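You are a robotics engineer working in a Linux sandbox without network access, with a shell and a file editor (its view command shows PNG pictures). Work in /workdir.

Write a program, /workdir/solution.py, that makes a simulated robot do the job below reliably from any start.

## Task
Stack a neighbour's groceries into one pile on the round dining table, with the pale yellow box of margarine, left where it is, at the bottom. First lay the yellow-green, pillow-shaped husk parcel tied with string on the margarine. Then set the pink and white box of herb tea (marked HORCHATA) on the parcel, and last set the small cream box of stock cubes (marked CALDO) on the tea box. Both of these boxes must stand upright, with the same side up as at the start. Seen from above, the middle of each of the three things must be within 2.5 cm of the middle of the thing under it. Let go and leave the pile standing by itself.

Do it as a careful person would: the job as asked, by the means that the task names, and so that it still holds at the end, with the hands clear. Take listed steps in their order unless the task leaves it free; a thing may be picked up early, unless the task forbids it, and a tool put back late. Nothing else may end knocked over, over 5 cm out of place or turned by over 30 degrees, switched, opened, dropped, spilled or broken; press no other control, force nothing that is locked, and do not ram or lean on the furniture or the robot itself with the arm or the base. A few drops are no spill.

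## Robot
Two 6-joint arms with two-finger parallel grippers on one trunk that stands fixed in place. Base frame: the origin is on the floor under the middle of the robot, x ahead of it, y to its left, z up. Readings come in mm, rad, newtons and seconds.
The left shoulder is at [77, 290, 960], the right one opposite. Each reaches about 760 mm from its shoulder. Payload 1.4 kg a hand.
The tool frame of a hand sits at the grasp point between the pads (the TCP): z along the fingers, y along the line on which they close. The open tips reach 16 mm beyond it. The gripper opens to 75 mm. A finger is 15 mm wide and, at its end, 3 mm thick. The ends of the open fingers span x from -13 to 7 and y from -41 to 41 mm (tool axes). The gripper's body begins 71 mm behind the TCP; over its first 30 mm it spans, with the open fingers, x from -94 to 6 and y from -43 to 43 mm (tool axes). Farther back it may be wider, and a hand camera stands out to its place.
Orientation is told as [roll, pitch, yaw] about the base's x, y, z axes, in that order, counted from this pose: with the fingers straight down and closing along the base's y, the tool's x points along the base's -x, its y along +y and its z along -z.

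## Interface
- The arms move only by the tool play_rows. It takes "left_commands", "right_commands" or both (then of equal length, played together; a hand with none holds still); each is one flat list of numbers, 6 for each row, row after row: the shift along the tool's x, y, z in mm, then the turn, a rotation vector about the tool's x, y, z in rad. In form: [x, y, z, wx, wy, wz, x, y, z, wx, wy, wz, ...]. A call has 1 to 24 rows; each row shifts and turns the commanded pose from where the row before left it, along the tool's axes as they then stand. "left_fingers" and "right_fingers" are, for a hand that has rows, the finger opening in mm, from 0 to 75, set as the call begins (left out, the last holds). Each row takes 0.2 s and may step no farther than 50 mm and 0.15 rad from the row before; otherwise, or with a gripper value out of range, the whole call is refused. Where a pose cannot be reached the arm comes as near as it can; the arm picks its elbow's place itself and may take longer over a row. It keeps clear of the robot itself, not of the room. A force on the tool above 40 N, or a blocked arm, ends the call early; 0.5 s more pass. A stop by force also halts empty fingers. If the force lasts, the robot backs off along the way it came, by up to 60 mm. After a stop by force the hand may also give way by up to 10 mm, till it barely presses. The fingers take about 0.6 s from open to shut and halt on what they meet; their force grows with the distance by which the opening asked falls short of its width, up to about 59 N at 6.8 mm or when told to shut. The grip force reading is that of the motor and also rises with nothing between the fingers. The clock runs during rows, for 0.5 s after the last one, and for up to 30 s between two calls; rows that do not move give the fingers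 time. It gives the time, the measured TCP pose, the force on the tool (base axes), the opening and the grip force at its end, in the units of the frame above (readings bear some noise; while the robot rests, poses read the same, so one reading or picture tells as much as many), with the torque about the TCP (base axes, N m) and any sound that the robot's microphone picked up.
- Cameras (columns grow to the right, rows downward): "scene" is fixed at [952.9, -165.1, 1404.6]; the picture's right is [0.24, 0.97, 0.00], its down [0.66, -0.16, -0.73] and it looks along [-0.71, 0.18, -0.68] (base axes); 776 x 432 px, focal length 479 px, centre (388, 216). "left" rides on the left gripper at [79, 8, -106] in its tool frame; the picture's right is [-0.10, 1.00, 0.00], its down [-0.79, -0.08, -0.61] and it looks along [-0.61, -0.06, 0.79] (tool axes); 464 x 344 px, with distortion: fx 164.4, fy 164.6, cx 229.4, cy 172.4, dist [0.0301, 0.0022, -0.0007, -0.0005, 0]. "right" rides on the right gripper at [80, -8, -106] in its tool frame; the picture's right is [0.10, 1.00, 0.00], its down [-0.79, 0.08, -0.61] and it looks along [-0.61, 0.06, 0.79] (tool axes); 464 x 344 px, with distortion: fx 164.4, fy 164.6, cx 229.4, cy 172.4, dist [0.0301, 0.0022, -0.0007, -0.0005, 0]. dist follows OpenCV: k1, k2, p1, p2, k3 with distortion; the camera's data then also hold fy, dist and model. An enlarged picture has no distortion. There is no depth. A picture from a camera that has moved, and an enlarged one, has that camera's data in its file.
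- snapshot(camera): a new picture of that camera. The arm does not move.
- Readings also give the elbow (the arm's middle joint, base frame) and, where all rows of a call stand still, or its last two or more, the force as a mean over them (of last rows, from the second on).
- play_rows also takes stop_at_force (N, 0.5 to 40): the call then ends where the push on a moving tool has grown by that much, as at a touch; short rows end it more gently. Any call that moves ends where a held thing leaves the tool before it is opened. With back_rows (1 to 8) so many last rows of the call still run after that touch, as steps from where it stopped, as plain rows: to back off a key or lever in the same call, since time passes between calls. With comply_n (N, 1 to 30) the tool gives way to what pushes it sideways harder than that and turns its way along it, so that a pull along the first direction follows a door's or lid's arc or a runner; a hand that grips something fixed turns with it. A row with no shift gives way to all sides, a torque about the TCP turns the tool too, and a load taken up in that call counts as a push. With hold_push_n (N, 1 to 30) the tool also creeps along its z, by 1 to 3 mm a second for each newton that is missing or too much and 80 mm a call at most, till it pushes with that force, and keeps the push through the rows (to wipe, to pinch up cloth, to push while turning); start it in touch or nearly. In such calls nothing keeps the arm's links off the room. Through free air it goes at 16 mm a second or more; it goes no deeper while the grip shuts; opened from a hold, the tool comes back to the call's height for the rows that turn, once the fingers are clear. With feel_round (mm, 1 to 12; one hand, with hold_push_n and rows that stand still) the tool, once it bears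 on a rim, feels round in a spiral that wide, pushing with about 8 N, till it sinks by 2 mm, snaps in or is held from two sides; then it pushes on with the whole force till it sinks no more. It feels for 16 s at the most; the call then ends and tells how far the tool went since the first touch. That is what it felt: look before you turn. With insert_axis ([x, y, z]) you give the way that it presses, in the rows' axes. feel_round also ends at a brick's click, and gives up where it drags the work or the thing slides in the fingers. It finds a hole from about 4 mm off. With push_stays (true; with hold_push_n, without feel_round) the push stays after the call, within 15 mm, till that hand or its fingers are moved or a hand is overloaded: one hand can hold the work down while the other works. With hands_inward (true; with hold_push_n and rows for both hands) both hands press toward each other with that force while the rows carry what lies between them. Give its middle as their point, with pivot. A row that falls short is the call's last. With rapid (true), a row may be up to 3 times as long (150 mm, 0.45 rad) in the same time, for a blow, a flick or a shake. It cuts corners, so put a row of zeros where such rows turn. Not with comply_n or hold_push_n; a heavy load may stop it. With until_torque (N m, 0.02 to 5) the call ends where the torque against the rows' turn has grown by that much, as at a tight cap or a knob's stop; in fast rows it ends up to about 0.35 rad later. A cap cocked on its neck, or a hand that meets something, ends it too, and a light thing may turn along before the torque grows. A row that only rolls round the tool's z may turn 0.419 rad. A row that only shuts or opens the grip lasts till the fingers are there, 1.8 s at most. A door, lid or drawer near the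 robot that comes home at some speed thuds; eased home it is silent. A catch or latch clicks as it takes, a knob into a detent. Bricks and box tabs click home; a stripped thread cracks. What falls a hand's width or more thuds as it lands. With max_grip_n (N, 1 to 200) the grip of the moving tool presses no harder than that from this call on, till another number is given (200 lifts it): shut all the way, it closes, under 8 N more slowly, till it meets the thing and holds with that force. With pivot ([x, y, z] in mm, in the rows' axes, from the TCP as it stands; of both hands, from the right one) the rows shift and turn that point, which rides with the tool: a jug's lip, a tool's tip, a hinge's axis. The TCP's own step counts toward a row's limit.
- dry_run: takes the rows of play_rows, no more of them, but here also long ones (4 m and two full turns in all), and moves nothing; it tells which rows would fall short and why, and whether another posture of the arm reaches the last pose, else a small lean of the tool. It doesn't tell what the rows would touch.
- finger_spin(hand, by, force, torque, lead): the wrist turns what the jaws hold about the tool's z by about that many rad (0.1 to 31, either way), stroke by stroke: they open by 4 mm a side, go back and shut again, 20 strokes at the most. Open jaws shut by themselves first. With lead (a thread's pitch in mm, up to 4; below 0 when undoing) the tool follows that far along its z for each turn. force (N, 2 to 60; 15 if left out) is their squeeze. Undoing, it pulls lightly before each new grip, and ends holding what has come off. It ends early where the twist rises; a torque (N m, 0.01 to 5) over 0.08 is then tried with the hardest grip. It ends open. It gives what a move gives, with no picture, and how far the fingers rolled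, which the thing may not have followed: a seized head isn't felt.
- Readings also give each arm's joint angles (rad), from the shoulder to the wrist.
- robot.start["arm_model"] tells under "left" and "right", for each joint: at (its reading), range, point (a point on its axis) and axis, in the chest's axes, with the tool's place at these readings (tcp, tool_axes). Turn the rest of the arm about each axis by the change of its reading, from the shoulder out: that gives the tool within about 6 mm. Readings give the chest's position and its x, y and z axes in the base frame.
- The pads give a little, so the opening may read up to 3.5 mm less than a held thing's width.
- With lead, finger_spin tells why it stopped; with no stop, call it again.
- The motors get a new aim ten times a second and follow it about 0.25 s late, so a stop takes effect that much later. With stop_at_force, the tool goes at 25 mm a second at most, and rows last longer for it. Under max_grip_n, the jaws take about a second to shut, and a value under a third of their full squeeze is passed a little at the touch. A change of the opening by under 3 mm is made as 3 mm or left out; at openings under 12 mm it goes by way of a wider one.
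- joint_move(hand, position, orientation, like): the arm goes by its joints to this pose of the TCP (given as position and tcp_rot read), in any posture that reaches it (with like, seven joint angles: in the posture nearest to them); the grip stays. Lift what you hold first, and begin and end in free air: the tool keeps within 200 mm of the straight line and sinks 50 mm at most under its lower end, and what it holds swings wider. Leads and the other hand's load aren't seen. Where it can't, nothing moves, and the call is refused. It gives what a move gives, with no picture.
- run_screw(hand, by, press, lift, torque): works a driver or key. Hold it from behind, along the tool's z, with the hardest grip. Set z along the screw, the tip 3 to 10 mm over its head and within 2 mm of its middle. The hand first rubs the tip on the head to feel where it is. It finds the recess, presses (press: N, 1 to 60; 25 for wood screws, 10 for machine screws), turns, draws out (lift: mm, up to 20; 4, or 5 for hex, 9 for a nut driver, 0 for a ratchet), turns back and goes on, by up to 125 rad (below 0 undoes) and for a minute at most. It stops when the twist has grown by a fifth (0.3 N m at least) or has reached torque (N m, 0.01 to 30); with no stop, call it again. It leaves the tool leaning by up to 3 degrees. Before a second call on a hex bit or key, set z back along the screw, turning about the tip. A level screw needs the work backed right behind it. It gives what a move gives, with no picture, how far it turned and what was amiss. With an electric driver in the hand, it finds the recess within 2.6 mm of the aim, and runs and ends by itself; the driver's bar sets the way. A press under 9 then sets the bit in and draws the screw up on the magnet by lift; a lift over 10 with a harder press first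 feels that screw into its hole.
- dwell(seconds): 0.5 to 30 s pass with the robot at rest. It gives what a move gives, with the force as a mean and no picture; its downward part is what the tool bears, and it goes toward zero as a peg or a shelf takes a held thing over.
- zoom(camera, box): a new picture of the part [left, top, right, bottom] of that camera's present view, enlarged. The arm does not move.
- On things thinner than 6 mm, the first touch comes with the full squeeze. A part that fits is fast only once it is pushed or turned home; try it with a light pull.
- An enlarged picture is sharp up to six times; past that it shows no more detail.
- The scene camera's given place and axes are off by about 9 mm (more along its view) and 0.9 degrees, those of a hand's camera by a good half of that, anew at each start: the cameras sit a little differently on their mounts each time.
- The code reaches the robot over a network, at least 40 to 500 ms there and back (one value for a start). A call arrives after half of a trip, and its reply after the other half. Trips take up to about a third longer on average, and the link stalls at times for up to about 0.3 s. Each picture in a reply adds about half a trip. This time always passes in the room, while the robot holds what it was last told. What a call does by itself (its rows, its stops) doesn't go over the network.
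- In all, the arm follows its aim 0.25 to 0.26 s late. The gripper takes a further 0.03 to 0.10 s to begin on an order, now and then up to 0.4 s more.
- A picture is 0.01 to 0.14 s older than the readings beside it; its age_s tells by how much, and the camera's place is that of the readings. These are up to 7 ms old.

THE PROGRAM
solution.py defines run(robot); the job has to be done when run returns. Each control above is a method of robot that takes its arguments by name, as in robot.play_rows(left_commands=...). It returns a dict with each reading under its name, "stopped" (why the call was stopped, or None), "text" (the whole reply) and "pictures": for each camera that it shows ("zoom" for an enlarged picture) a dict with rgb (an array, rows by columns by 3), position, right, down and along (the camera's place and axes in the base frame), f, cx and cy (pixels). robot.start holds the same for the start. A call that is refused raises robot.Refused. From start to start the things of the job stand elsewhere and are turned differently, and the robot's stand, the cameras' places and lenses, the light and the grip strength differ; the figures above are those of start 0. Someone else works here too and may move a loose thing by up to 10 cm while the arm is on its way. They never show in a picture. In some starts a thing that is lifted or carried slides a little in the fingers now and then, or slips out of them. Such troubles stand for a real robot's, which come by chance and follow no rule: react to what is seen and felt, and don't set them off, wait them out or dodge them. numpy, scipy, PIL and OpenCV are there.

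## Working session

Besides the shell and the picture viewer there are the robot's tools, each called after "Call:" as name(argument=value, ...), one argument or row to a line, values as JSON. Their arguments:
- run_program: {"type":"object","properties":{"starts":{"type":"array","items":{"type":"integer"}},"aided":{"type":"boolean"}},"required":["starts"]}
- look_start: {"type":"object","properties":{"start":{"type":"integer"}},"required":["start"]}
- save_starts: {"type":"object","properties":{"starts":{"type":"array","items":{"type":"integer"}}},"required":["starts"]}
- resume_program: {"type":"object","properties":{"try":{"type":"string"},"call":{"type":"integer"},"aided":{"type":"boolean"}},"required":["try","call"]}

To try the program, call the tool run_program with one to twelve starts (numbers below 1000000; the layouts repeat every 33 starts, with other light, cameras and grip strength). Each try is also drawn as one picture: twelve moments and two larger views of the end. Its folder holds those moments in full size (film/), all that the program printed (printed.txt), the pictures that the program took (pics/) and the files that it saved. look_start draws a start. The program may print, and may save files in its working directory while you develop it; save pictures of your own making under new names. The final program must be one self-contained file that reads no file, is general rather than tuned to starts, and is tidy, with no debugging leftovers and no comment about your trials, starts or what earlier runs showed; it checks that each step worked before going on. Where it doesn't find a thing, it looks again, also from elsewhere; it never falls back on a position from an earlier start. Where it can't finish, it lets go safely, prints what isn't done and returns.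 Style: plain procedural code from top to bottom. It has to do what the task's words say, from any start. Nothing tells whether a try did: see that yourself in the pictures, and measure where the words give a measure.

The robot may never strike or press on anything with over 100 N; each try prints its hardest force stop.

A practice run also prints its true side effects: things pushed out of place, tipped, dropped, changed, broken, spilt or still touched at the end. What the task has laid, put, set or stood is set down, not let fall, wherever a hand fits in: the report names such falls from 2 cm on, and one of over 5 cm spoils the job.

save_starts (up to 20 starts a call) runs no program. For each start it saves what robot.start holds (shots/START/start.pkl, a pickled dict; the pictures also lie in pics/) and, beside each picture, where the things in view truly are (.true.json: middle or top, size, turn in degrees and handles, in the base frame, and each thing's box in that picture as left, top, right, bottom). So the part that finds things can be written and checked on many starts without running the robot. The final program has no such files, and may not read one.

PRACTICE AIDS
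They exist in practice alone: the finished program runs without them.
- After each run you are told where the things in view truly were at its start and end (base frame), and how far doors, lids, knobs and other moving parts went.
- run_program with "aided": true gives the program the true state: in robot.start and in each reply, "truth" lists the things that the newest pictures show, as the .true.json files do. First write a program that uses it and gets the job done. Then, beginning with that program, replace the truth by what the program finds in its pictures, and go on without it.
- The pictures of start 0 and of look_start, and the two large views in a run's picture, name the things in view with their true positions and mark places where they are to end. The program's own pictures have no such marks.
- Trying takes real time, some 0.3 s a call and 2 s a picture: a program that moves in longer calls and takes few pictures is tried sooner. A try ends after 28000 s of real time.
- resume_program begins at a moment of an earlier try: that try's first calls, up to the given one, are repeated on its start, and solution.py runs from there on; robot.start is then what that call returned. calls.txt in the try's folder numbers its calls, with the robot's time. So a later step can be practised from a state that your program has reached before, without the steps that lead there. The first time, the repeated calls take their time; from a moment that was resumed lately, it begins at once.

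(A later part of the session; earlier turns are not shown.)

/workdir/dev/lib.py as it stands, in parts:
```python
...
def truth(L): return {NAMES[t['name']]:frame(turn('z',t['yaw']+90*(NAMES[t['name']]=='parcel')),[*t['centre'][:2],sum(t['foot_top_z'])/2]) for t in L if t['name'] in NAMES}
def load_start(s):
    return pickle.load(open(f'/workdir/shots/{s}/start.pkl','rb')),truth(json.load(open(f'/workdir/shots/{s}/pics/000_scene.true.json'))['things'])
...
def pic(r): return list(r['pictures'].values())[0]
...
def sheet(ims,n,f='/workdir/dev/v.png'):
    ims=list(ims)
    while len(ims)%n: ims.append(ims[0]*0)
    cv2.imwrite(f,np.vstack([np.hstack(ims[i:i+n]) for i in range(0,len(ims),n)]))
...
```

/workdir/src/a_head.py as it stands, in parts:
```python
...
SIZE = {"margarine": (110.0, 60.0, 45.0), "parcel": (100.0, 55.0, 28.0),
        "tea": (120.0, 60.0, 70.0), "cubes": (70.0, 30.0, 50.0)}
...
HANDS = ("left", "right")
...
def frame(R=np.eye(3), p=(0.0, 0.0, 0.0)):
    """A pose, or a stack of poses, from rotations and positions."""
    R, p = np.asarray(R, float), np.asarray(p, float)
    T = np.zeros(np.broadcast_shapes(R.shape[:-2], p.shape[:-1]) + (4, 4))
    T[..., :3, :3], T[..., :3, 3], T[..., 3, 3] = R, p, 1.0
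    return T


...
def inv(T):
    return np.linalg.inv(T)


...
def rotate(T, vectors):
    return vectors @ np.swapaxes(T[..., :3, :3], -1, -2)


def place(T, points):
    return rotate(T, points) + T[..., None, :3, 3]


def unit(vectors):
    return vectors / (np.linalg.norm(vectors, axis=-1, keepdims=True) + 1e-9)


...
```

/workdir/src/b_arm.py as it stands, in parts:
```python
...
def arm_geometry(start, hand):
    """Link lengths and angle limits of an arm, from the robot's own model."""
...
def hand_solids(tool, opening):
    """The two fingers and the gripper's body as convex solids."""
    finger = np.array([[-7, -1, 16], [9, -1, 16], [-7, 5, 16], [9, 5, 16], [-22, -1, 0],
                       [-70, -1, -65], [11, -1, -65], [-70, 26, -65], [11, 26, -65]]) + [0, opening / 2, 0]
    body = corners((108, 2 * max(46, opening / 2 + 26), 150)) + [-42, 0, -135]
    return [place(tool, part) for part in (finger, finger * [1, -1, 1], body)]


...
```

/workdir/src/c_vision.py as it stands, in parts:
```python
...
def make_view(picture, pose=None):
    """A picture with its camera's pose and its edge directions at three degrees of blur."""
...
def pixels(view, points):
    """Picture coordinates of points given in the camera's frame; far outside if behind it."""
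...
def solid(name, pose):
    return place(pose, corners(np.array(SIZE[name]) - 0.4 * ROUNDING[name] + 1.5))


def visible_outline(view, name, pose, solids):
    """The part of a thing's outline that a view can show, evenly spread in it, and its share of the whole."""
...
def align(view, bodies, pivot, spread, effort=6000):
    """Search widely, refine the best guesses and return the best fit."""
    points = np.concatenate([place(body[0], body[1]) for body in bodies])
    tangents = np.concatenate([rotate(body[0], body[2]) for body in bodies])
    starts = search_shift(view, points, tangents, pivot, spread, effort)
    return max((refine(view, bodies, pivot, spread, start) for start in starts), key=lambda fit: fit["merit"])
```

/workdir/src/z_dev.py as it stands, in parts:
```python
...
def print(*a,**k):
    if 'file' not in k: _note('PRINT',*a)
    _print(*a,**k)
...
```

View /workdir/runs/009_start19/film.png

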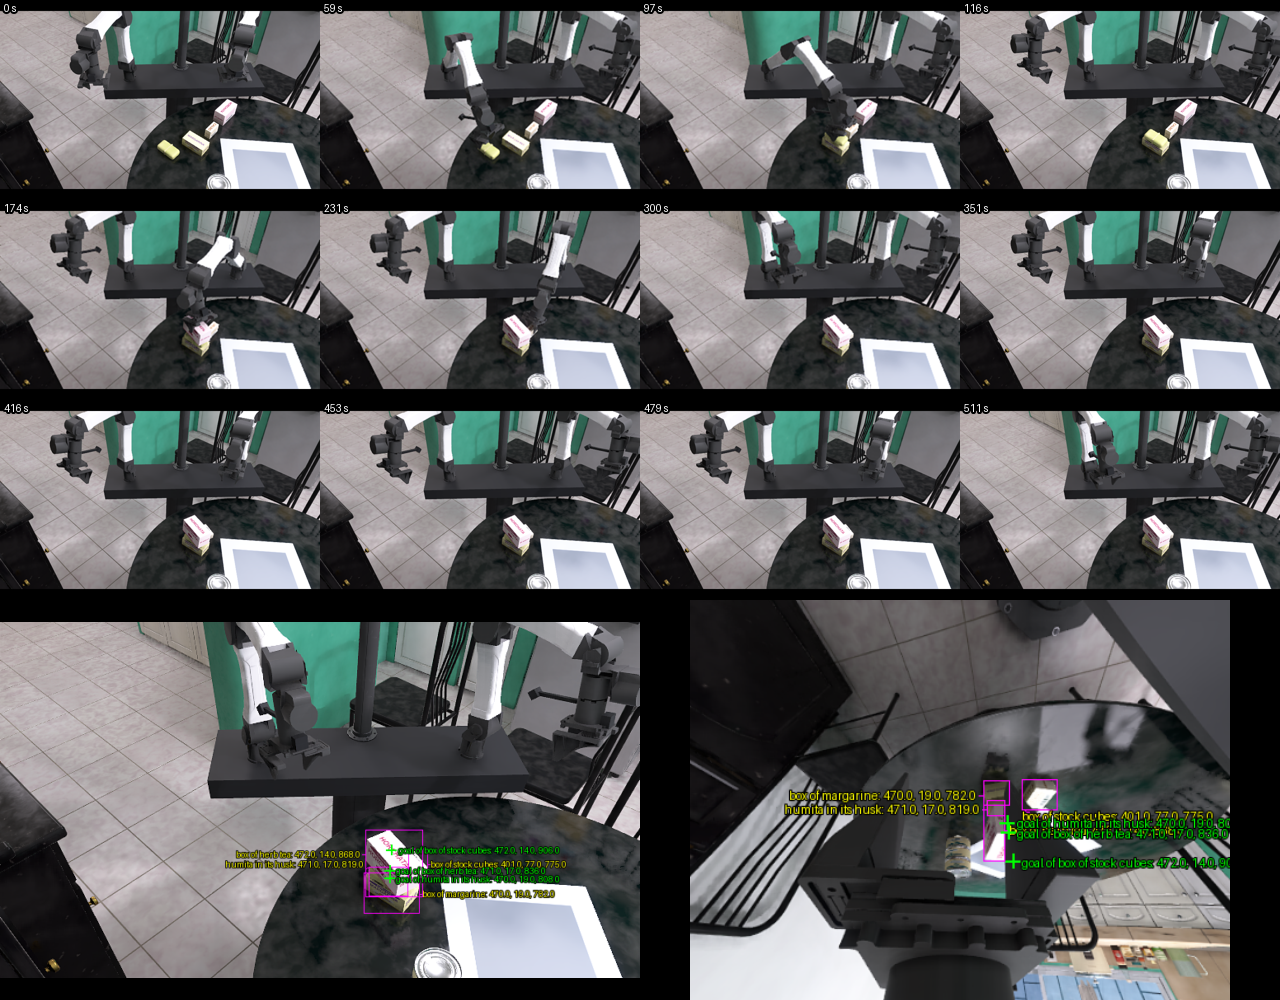

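```bash
cd /workdir && cat dev/lib.py; ls runs/009_start19 | head -80; ls runs/009_start19/pics | head -100 | tr '\n' ' '; grep -h "left the tool" -B3 runs/00[89]_*/dev.txt | cut -c1-170 | grep -v extra
```

```text
import glob,pickle,json,os,sys,time
_g=globals()
for _f in sorted(glob.glob('/workdir/src/[a-y]_*.py')): exec(compile(open(_f).read(),_f,'exec'),_g)
np.set_printoptions(precision=1,suppress=True,linewidth=200)
NAMES={'humita in its husk':'parcel','box of margarine':'margarine','box of herb tea':'tea','box of stock cubes':'cubes'}
def truth(L): return {NAMES[t['name']]:frame(turn('z',t['yaw']+90*(NAMES[t['name']]=='parcel')),[*t['centre'][:2],sum(t['foot_top_z'])/2]) for t in L if t['name'] in NAMES}
def load_start(s):
    return pickle.load(open(f'/workdir/shots/{s}/start.pkl','rb')),truth(json.load(open(f'/workdir/shots/{s}/pics/000_scene.true.json'))['things'])
STARTS=sorted(int(x) for x in os.listdir('/workdir/shots'))
DS=[0,2,3,4,9,12,14,22,23,25,27,28]
def load_log(s): return pickle.load(open(f'/workdir/runs/005_start{s}/log.pkl','rb'))
def pic(r): return list(r['pictures'].values())[0]
def canvas(view,k=2): return cv2.resize((255*(view['rgb'][:,:,::-1]/255)**.7).astype(np.uint8),None,fx=k,fy=k,interpolation=cv2.INTER_CUBIC)
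def dots(im,view,P,col,k=2):
    for u in pixels(view,place(inv(view['pose']),P)):
        if abs(u).max()<3000: cv2.circle(im,tuple(int(v) for v in ((u+.5)*k-.5)*4),4,col,-1,cv2.LINE_AA,2)
def sheet(ims,n,f='/workdir/dev/v.png'):
    ims=list(ims)
    while len(ims)%n: ims.append(ims[0]*0)
    cv2.imwrite(f,np.vstack([np.hstack(ims[i:i+n]) for i in range(0,len(ims),n)]))
def yaw_of(T): return np.degrees(np.arctan2(T[1,0],T[0,0]))
calls.txt
dev.txt
dev_002_001.jpg
dev_005_002.jpg
dev_008_003.jpg
dev_012_004.jpg
dev_017_005.jpg
dev_023_006.jpg
dev_026_007.jpg
dev_026_008.jpg
dev_028_009.jpg
dev_028_010.jpg
dev_030_011.jpg
dev_030_012.jpg
dev_033_013.jpg
dev_033_014.jpg
dev_038_015.jpg
dev_040_016.jpg
dev_043_017.jpg
dev_046_018.jpg
dev_051_019.jpg
dev_057_020.jpg
dev_059_021.jpg
dev_059_022.jpg
dev_061_023.jpg
dev_061_024.jpg
dev_065_025.jpg
dev_065_026.jpg
dev_068_027.jpg
dev_068_028.jpg
dev_074_029.jpg
dev_077_030.jpg
dev_080_031.jpg
dev_084_032.jpg
dev_090_033.jpg
dev_096_034.jpg
dev_102_035.jpg
dev_107_036.jpg
dev_111_037.jpg
dev_115_038.jpg
dev_119_039.jpg
dev_122_040.jpg
dev_127_041.jpg
dev_131_042.jpg
dev_135_043.jpg
dev_139_044.jpg
dev_142_045.jpg
dev_147_046.jpg
dev_151_047.jpg
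dev_155_048.jpg
dev_159_049.jpg
dev_162_050.jpg
dev_167_051.jpg
dev_171_052.jpg
dev_175_053.jpg
dev_179_054.jpg
film
film.png
log.pkl
pics
printed.txt
solution.py
000_left.json 000_left.png 000_right.json 000_right.png 000_scene.json 000_scene.png 001_scene.json 001_scene.png 002_zoom.json 002_zoom.png 007_zoom.json 007_zoom.png 008_scene.json 008_scene.png 011_right.json 011_right.png 016_right.json 016_right.png 022_right.json 022_right.png 030_right.json 030_right.png 034_right.json 034_right.png 037_right.json 037_right.png 039_right.json 039_right.png 043_right.json 043_right.png 050_right.json 050_right.png 053_zoom.json 053_zoom.png 054_scene.json 054_scene.png 057_left.json 057_left.png 061_left.json 061_left.png 067_left.json 067_left.png 074_left.json 074_left.png 076_left.json 076_left.png 079_left.json 079_left.png 083_left.json 083_left.png 087_left.json 087_left.png 094_left.json 094_left.png 098_zoom.json 098_zoom.png 099_scene.json 099_scene.png 102_left.json 102_left.png 106_left.json 106_left.png 113_left.json 113_left.png 120_left.json 120_left.png 127_zoom.json 127_zoom.png 128_scene.json 128_scene.png 129_zoom.json 129_zoom.png 130_scene.json 130_scene.png 132_zoom.json 132_zoom.png 133_scene.json 133_scene.png 134_zoom.json 134_zoom.png 135_scene.json 135_scene.png 136_left.json 136_left.png 137_left.json 137_left.png 141_zoom.json 141_zoom.png 142_scene.json 142_scene.png 143_zoom.json 143_zoom.png 144_scene.json 144_scene.png 145_right.json 145_right.png 146_right.json 146_right.png 148_zoom.json 148_zoom.png [22]    rows left {'left_fingers': 0.0, 'max_grip_n': 9.0} w 29.6 F 9.1 
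[23]    rows left {} w 29.6 F 8.7 
[24] follow l d [ 0.  0. 30.] err [ -6.1   3.  -14.1] [1.  1.6 0.1] z816.5 F [-1.0, -0.1, -2.8] w29.6 m30
[25]    rows left {} w 0.0 F 2.2 stopped in row 5 (left hand): the held thing left the tool; the commanded pose is now the measured one
--
[66]    rows right {'right_fingers': 0.0, 'max_grip_n': 5.0} w 53.9 F 6.9 
[67]    rows right {} w 53.9 F 7.1 
[68] follow r d [ 0.  0. 30.] err [ -5.5  -0.9 -15.1] [-0.4  1.6  0. ] z796.7 F [0.4, -1.1, -3.2] w53.9 m155
[69]    rows right {} w 43.6 F 0.0 stopped in row 5 (right hand): the held thing left the tool; the commanded pose is now the measured one
--
[27] picked parcel right to margarine cost0.2 tilt30 [-4.7  0.   6.2] 75.0 yaw-14
[27] === SET parcel margarine
[27] landing cost 0.2 yaw -14
[28]    rows right {} w 31.7 F 0.0 stopped in row 10 (right hand): the held thing left the tool; the commanded pose is now the measured one
--
[64] picked parcel right to margarine cost0.0 tilt25 [-4.3  0.   6.6] 75.0 yaw62
[64] === SET parcel margarine
[64] landing cost 0.0 yaw 62
[65]    rows right {} w 35.8 F 0.1 stopped in row 7 (right hand): the held thing left the tool; the commanded pose is now the measured one
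--
[27] === SET cubes [479.9 209.2 760. ]
[27] landing cost 0.0 yaw 70
[27] route n8 room 16..16..48 margin 28 top 837 endlift 0 0.2s
[28]    rows left {} w 3.1 F 0.0 stopped in row 5 (left hand): the held thing left the tool; the commanded pose is now the measured one
--
[96] === SET cubes tea
[96] landing cost 0.0 yaw -164
[96] route n8 room 35..35..51 margin 88 top 975 endlift 0 0.2s
[97]    rows left {} w 0.0 F 0.0 stopped in row 14 (left hand): the held thing left the tool; the commanded pose is now the measured one
```

```bash
cd /workdir/dev && cat > t_faces.py <<'E'
from lib import *
ims=[]
for f in ['002_zoom','053_zoom','057_left','061_left','102_left','106_left','136_left','145_right','011_right']:
    im=cv2.imread(f'/workdir/runs/009_start19/pics/{f}.png');print(f,im.shape)
    ims.append(cv2.resize(im,(696,516),interpolation=cv2.INTER_CUBIC))
sheet(ims,3)
E
OMP_NUM_THREADS=1 python t_faces.py
```

```text
002_zoom (432, 776, 3)
053_zoom (432, 776, 3)
057_left (344, 464, 3)
061_left (344, 464, 3)
102_left (344, 464, 3)
106_left (344, 464, 3)
136_left (344, 464, 3)
145_right (344, 464, 3)
011_right (344, 464, 3)
```

View /workdir/dev/v.png

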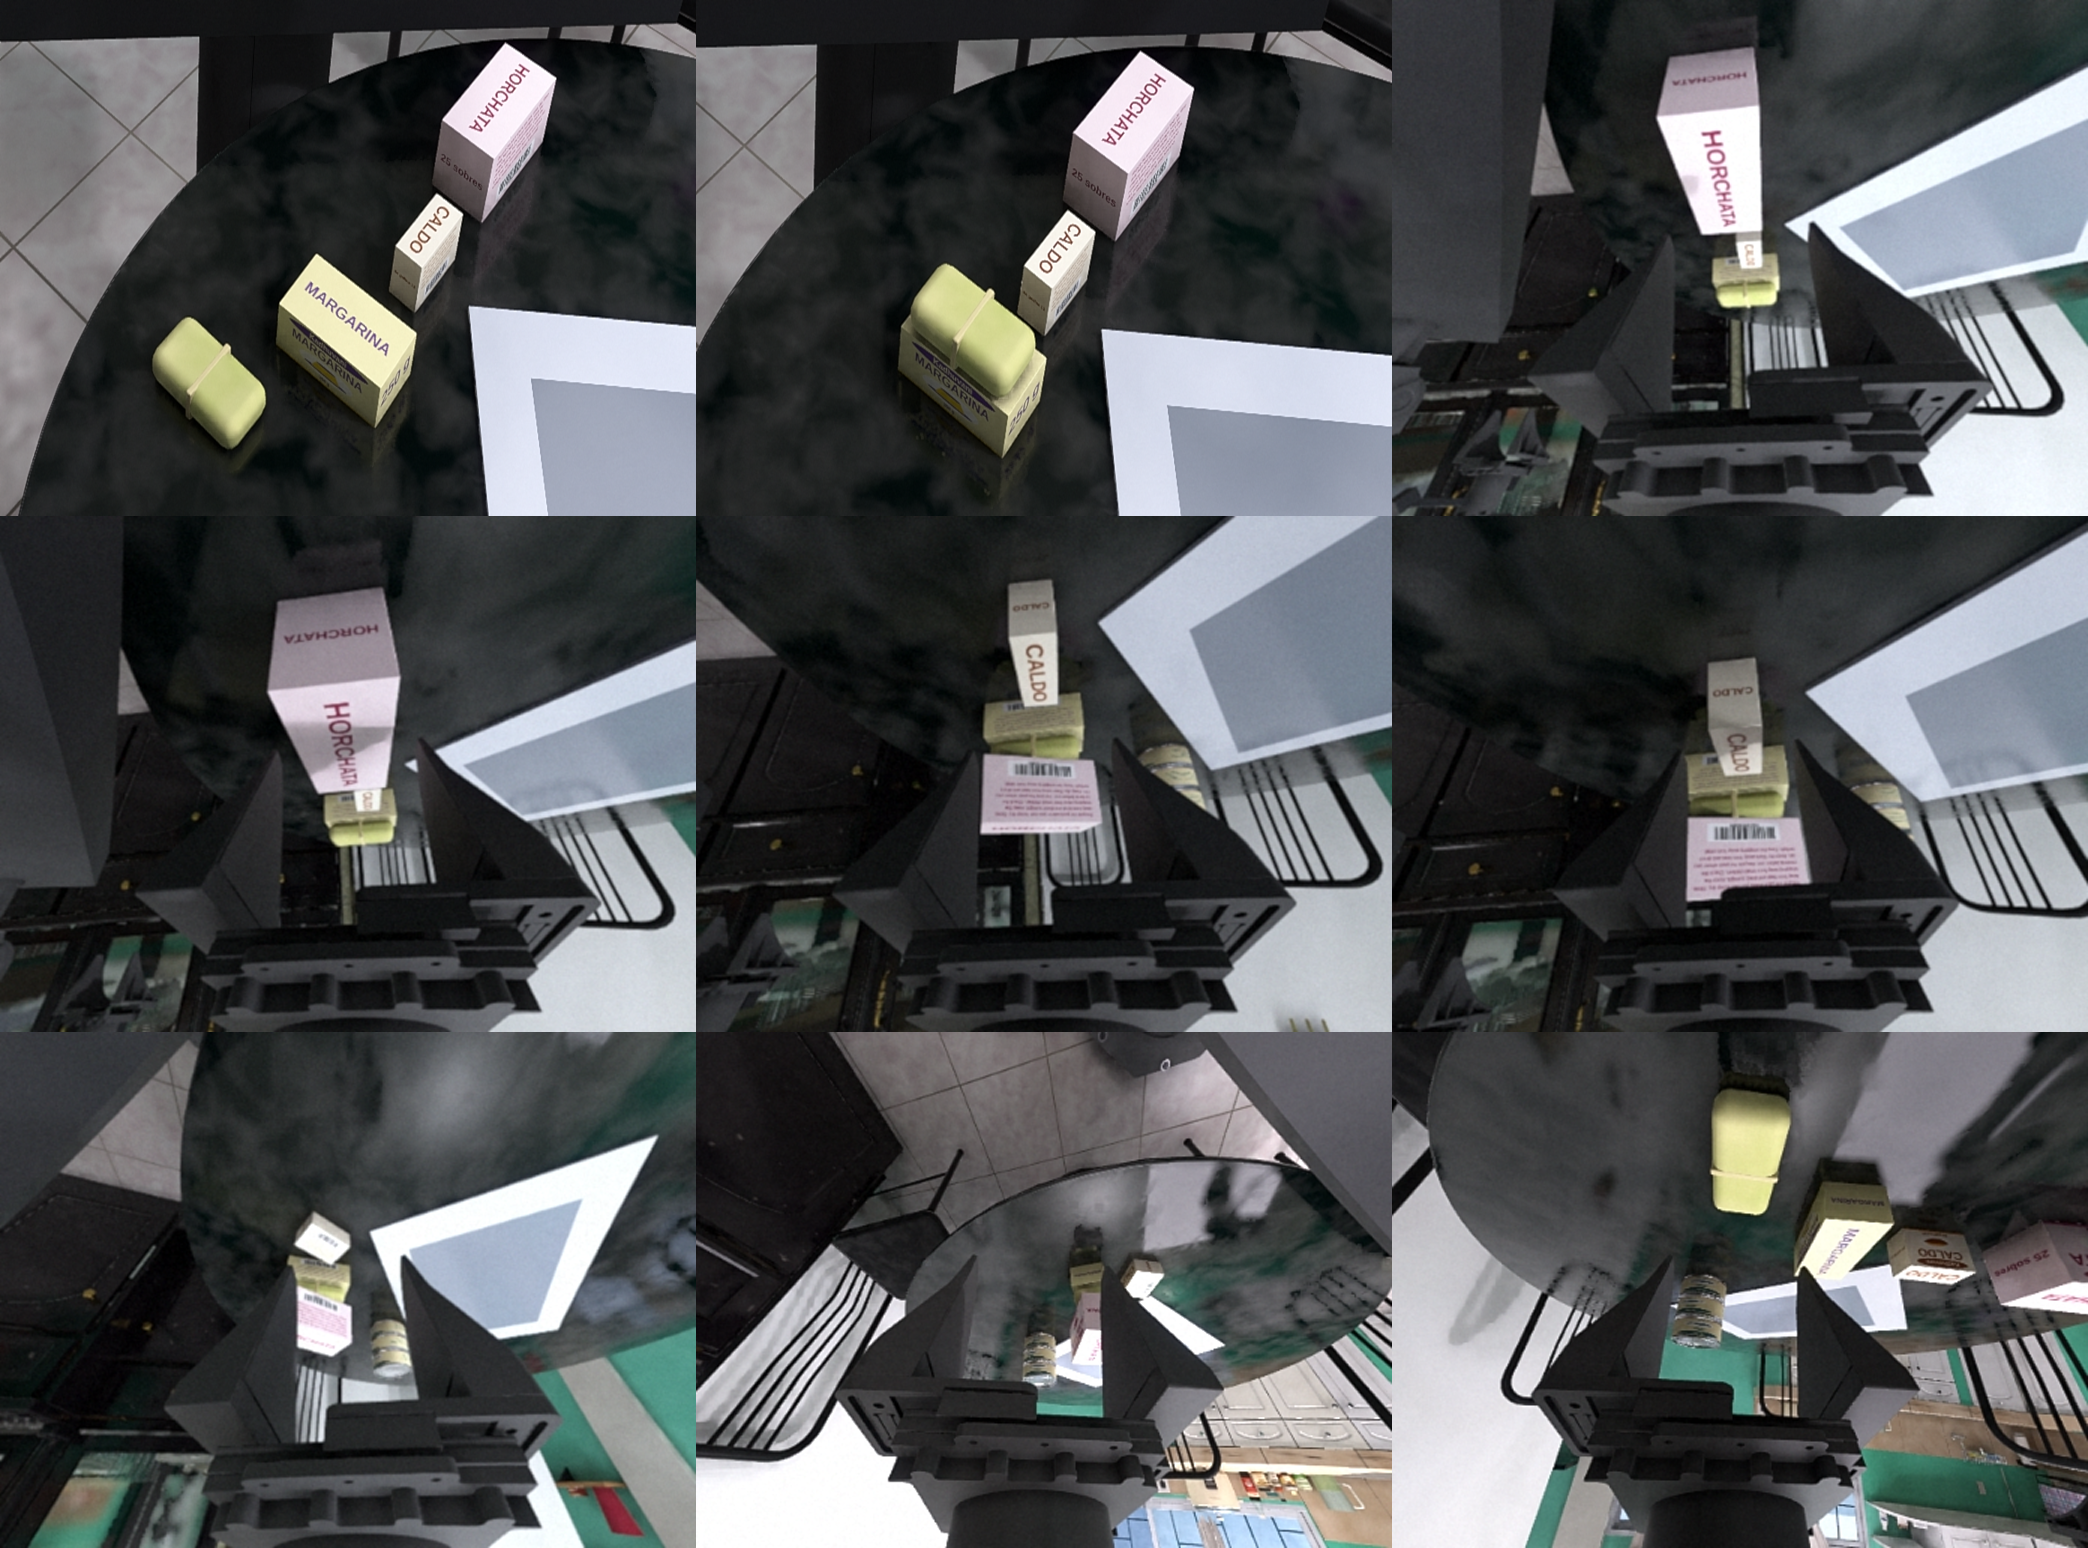

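```bash
cd /workdir/dev && cat > t_faces.py <<'E'
from lib import *
import multiprocessing as mp
FACES={'top':([1,0,0],[0,1,0]),'+y':([-1,0,0],[0,0,1]),'-y':([1,0,0],[0,0,1]),'+x':([0,1,0],[0,0,1]),'-x':([0,-1,0],[0,0,1])}
def work(f):
    out=[]
    for i,(k,kw,r) in enumerate(pickle.load(open(f,'rb'))):
        if k not in('zoom','snapshot') or not r.get('truth') or (k=='snapshot' and kw['camera']=='scene'): continue
        tr=truth([t for t in r['truth'] if t.get('tilt',0)<2]);view=make_view(pic(r));eye=view['pose'][:3,3]
        for n in('tea','cubes'):
            if n not in tr: continue
            sol=[solid(o,tr[o]) for o in tr if o!=n];pose=tr[n];size=np.array(SIZE[n])
            if k=='snapshot':
                d=(pose[:3,3]-eye)
                if unit(d)@view['pose'][:3,2]<.6 or np.linalg.norm(d)>330: continue
                tool=view['pose']@inv(frame(np.array([[0,1,0],[-.79,0,-.61],[-.61,0,.79]]).T,[80,0,-106]))
                sol+=hand_solids(tool,75)
                if max(abs(unit(-d)@pose[:3,1]),0)<.35: continue
            P,Tn,share=visible_outline(view,n,pose,sol)
            if share<.9: continue
            fit=align(view,[(pose,P,Tn,np.zeros(6))],frame(p=pose[:3,3]),[10,10,10,1.5,1.5,1.5] if k=='snapshot' else [12,12,5,.3,.3,.3],2500)
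            if fit['support'][0]<.7: continue
            pose=fit['common']@pose
            for fn,(u,v) in FACES.items():
                u,v=np.array(u),np.array(v);nn=np.cross(u,v);c=place(pose,(nn*size/2)[None])[0]
                fac=unit(eye-c)@rotate(pose,nn)
                if fac<.3: continue
                a,b=np.meshgrid(np.linspace(-.5,.5,int(abs(u@size)*1.5)),np.linspace(.5,-.5,int(abs(v@size)*1.5)))
                pts=(a[...,None]*u+b[...,None]*v+nn/2)*size
                sp=pixels(view,place(inv(view['pose'])@pose,pts.reshape(-1,3))).reshape(*a.shape,2).astype(np.float32)
                res=fac*view['focal'][0]/np.linalg.norm(eye-c)
                out.append((n,fn,res,cv2.remap(view['rgb'],sp,None,cv2.INTER_LINEAR).astype(np.uint8),f.split('/')[-2],i,k))
    return out
if __name__=='__main__':
    with mp.Pool(2) as p: R=sum(p.map(work,sorted(glob.glob('/workdir/runs/00[689]_*/log.pkl'))),[])
    pickle.dump(R,open('faces.pkl','wb'))
    import collections;print(collections.Counter((r[0],r[1]) for r in R))
E
OMP_NUM_THREADS=1 timeout 570 python t_faces.py && cat > t_faces2.py <<'E'
from lib import *
R=pickle.load(open('faces.pkl','rb'));rows=[]
for n in('tea','cubes'):
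  for fn in('top','+y','-y','+x','-x'):
    L=sorted([r for r in R if r[0]==n and r[1]==fn],key=lambda r:-r[2]);seen=set();ims=[]
    for r in L:
        if r[4][3:] in seen: continue
        seen.add(r[4][3:]);im=r[3][:,:,::-1].astype(float);im=(im*240/np.percentile(im,95)).clip(0,255).astype(np.uint8)
        im=cv2.resize(im,None,fx=110/im.shape[0],fy=110/im.shape[0]);ims.append(np.pad(im,((2,2),(2,2),(0,0))))
    row=np.hstack(ims+[np.zeros((114,1900,3),np.uint8)])[:,:1900];rows.append(row)
cv2.imwrite('v.png',np.vstack(rows))
E
python t_faces2.py
```

```text
Counter({('cubes', 'top'): 186, ('tea', 'top'): 156, ('tea', '+x'): 117, ('cubes', '-y'): 87, ('cubes', '+x'): 87, ('tea', '-y'): 74, ('cubes', '-x'): 38, ('cubes', '+y'): 36, ('tea', '+y'): 26, ('tea', '-x'): 8})
```

View /workdir/dev/v.png

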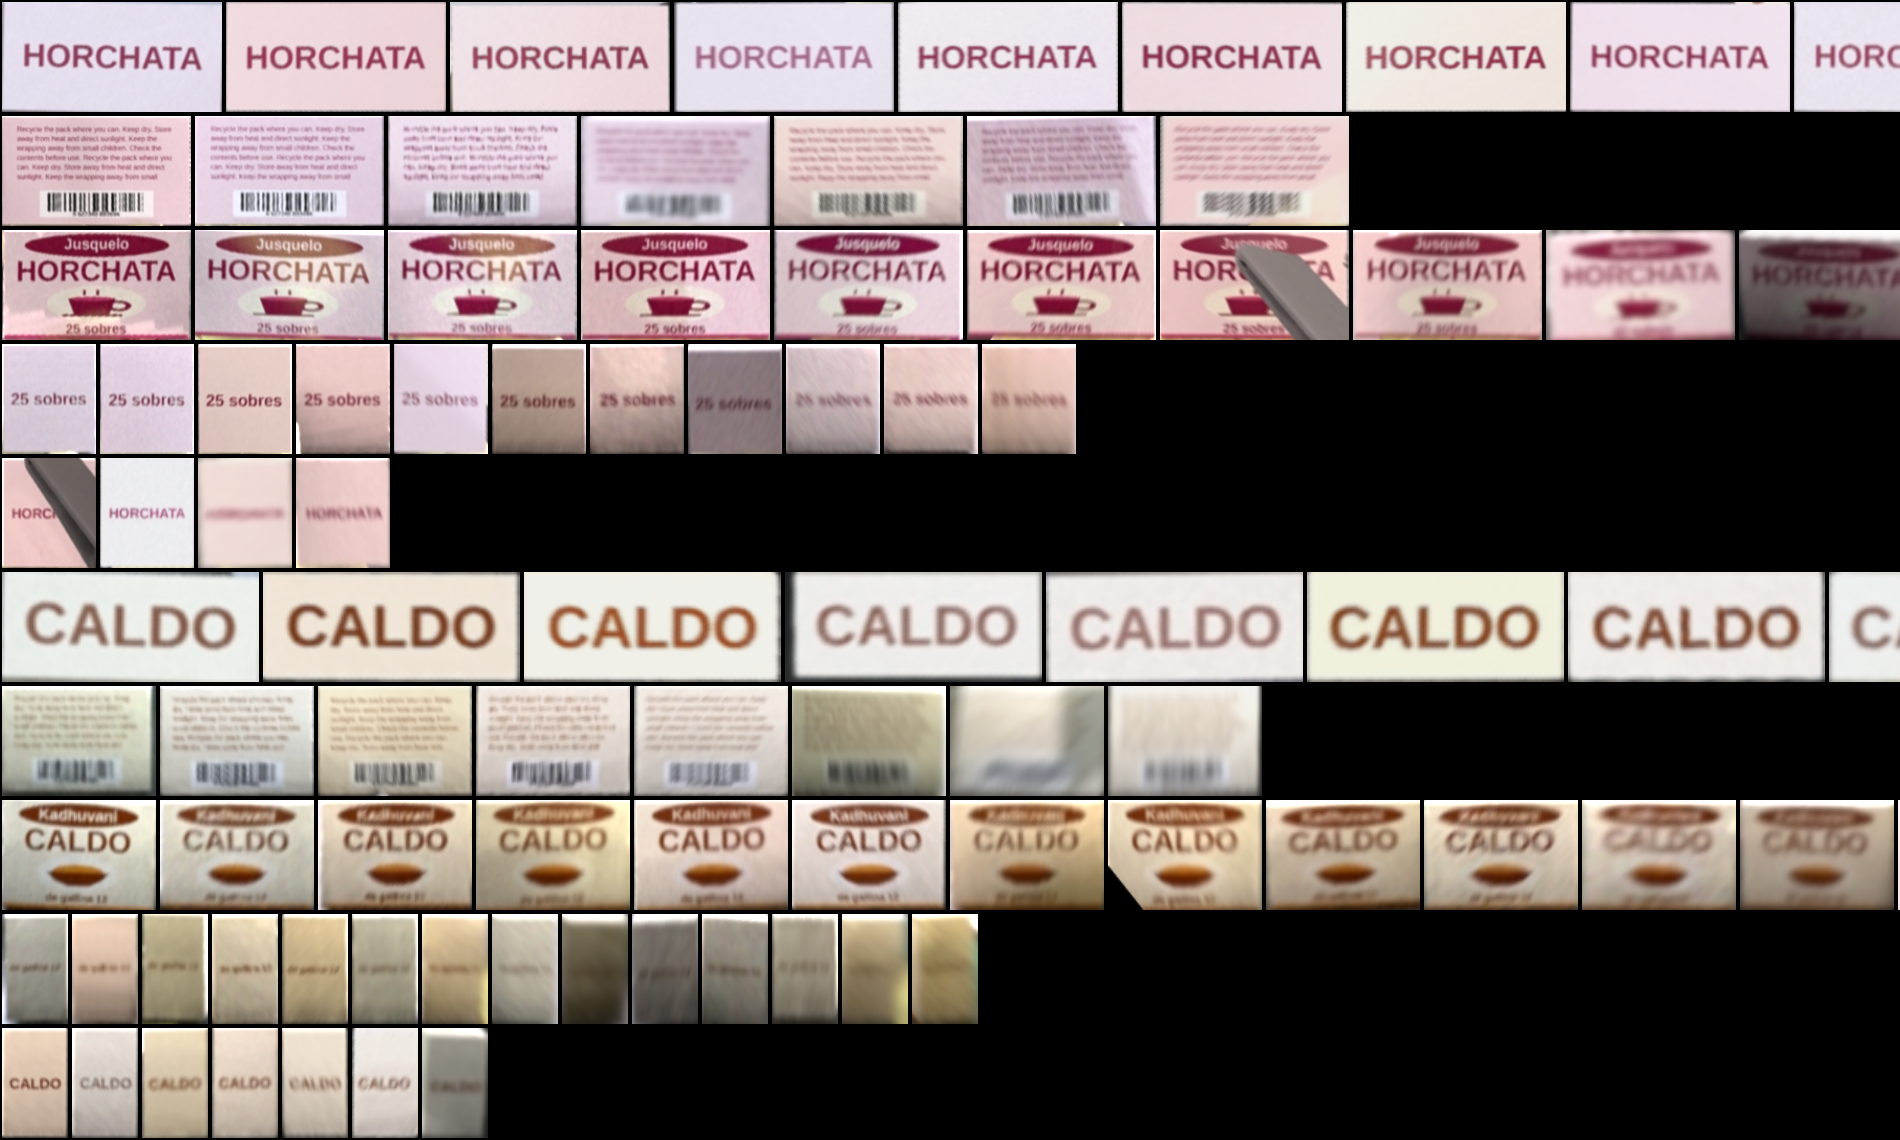

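```bash
cd /workdir/dev
cp -r ../src src_009; cat > t_x.py <<'E'
from lib import *
ims=[]
for f,(x,y) in [('136_left',(215,137)),('145_right',(298,165)),('137_left',(215,137)),('146_right',(298,165))]:
    im=cv2.imread(f'/workdir/runs/009_start19/pics/{f}.png')[y-35:y+35,x-35:x+35]
    ims.append(cv2.resize(im,None,fx=6,fy=6,interpolation=cv2.INTER_CUBIC))
sheet(ims,4)
st,tr=load_start(0)
for h in HANDS:
    a=arm_geometry(st,h);print(np.degrees(a['limits']),a['base'],a['wrist'])
L=pickle.load(open('/workdir/runs/009_start19/log.pkl','rb'));print(L[-1][2].get('truth') or L[-2][2].get('truth'))
E
OMP_NUM_THREADS=1 python t_x.py
```

```text
[[-173.   148. ]
 [ -88.   118. ]
 [ -11.8  161.2]
 [ -74.3  101.7]
 [ -88.    88. ]
 [-118.   118. ]] [ 60.  299.8 959.9] [[ -44.    -0.  -166.3]]
[[-148.   173. ]
 [ -88.   118. ]
 [ -11.8  161.2]
 [ -74.3  101.7]
 [ -88.    88. ]
 [-118.   118. ]] [  60.  -300.2  959.9] [[ -44.     0.  -166.3]]
[{'name': 'humita in its husk', 'centre': [471.0, 17.0, 819.0], 'size': [55.0, 100.0, 28.0], 'yaw': -43.0, 'tilt': 0, 'foot_top_z': [805.0, 833.0]}, {'name': 'box of margarine', 'centre': [470.0, 19.0, 782.0], 'size': [110.0, 60.0, 45.0], 'yaw': 48.0, 'tilt': 0, 'foot_top_z': [760.0, 805.0]}, {'name': 'box of herb tea', 'centre': [472.0, 14.0, 868.0], 'size': [120.0, 60.0, 70.0], 'yaw': 27.0, 'tilt': 0, 'foot_top_z': [833.0, 903.0]}, {'name': 'box of stock cubes', 'centre': [401.0, 77.0, 775.0], 'size': [70.0, 30.0, 50.0], 'yaw': 23.0, 'tilt': 90, 'foot_top_z': [760.0, 790.0]}]
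```

View /workdir/dev/v.png

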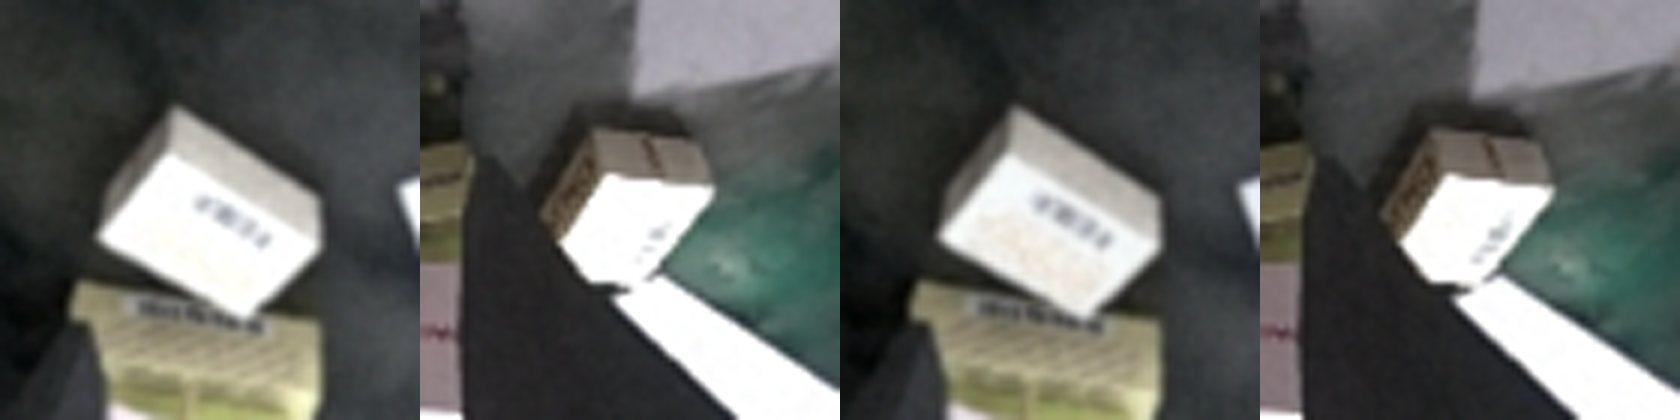

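```bash
cd /workdir/dev && cat > t_x.py <<'E'
from lib import *
R=pickle.load(open('faces.pkl','rb'));np.set_printoptions(precision=2)
for fn in('-y','+y','top','+x','-x'):
  for n in('tea','cubes'):
    L=sorted([r for r in R if r[0]==n and r[1]==fn],key=lambda r:-r[2])[:40];P=[]
    for r in L:
        g=r[3][:,:,1].astype(np.float32);h,w=g.shape
        g=g[int(.06*h):int(.94*h),int(.2*w):int(.8*w)][::-1]
        g=cv2.resize(g,(1,11),interpolation=cv2.INTER_AREA)[:,0];P.append(1-g/g.max())
    print(n,fn,np.median(P,0))
E
OMP_NUM_THREADS=1 python t_x.py; cat t_plan.py
```

```text
tea -y [0.17 0.07 0.31 0.31 0.   0.03 0.29 0.3  0.23 0.67 0.63]
cubes -y [0.29 0.14 0.35 0.33 0.   0.01 0.18 0.12 0.14 0.38 0.42]
tea +y [0.16 0.27 0.21 0.   0.11 0.07 0.06 0.05 0.05 0.05 0.03]
cubes +y [0.28 0.36 0.28 0.08 0.12 0.11 0.09 0.07 0.04 0.03 0.  ]
tea top [0.01 0.01 0.01 0.01 0.24 0.29 0.23 0.   0.   0.   0.  ]
cubes top [0.   0.   0.03 0.29 0.27 0.21 0.24 0.14 0.   0.   0.  ]
tea +x [0.27 0.18 0.14 0.11 0.15 0.26 0.04 0.02 0.01 0.01 0.  ]
cubes +x [0.36 0.29 0.24 0.21 0.2  0.27 0.14 0.1  0.07 0.04 0.  ]
tea -x [0.01 0.01 0.01 0.01 0.08 0.29 0.02 0.   0.   0.   0.  ]
cubes -x [0.23 0.19 0.15 0.12 0.17 0.3  0.09 0.05 0.03 0.01 0.  ]
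from lib import *
import multiprocessing as mp
def mkarms(d):
    A={h:arm_geometry(d,h) for h in HANDS}
    for h,a in A.items(): a.update(hand=h,holds=None,twist=np.eye(3),shift=np.zeros(3),read=read_pose(d,h),opening=75.)
    return A
def pl(p): return f"{p['name'][:3]}{'' if isinstance(p['site'],str) else p['site'][:2].round()} {p['arm']['hand'][0]} c{p['cost']:.1f} t{np.degrees(np.arccos(-p['hold'][2,2]))*np.sign(-p['hold'][2,0]):.0f} {(p['hold']@[-2,0,6,1])[[0,2]].round()} o{p['opening']:.0f}".ljust(36)
def mkjob(d,W):
    class R:
        def snapshot(s,camera): return d
    return dict(robot=R(),arms=mkarms(d),things=dict(W),doubt=dict.fromkeys(PILE,SURE),scene=make_view(d['pictures']['scene']),scene_error=np.eye(4),scene_set=True)
def one(s):
    d,W=load_start(s);job=mkjob(d,W);o=f'{s:2d} ';t=time.time();job['spots']=free_spots(job)
    v=scene_view(job);im=canvas(v,1);c,R=find_table(v,W,covered_by(v,both_arms(job)));dots(im,v,c+R*turn('z',np.arange(0,360,2.)[:,None])[:,:,0],(0,0,255),1)
    for p in job['spots']: dots(im,v,p+30*turn('z',np.arange(0,360,10.)[:,None])[:,:,0],(0,255,255),1)
    o+=f"n{len(job['spots'])} "
    for i in range(6):
        if not left_to_do(job['things']): break
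        try: p=next_move(job)
        except Setback as e: o+=str(e);break
        im0=d['pictures']['scene']['rgb']=np.array(d['pictures']['scene']['rgb']);im0[covered_by(v,[solid(p['name'],job['things'][p['name']])])]=30
        job['things'][p['name']]=p['goal'];o+='| '+pl(p)
        if left_to_do(job['things']): job['spots']=free_spots(job)
    cv2.putText(im,str(s),(5,25),0,.8,(0,255,255),2)
    return o+'%.0fs'%(time.time()-t),cv2.resize(im,None,fx=.5,fy=.5,interpolation=cv2.INTER_AREA)
if __name__=='__main__':
    ims=[]
    for o,im in mp.Pool(2).imap(one,[int(x) for x in sys.argv[1:]] or STARTS): print(o,flush=True);ims.append(im)
    sheet(ims,4)
```

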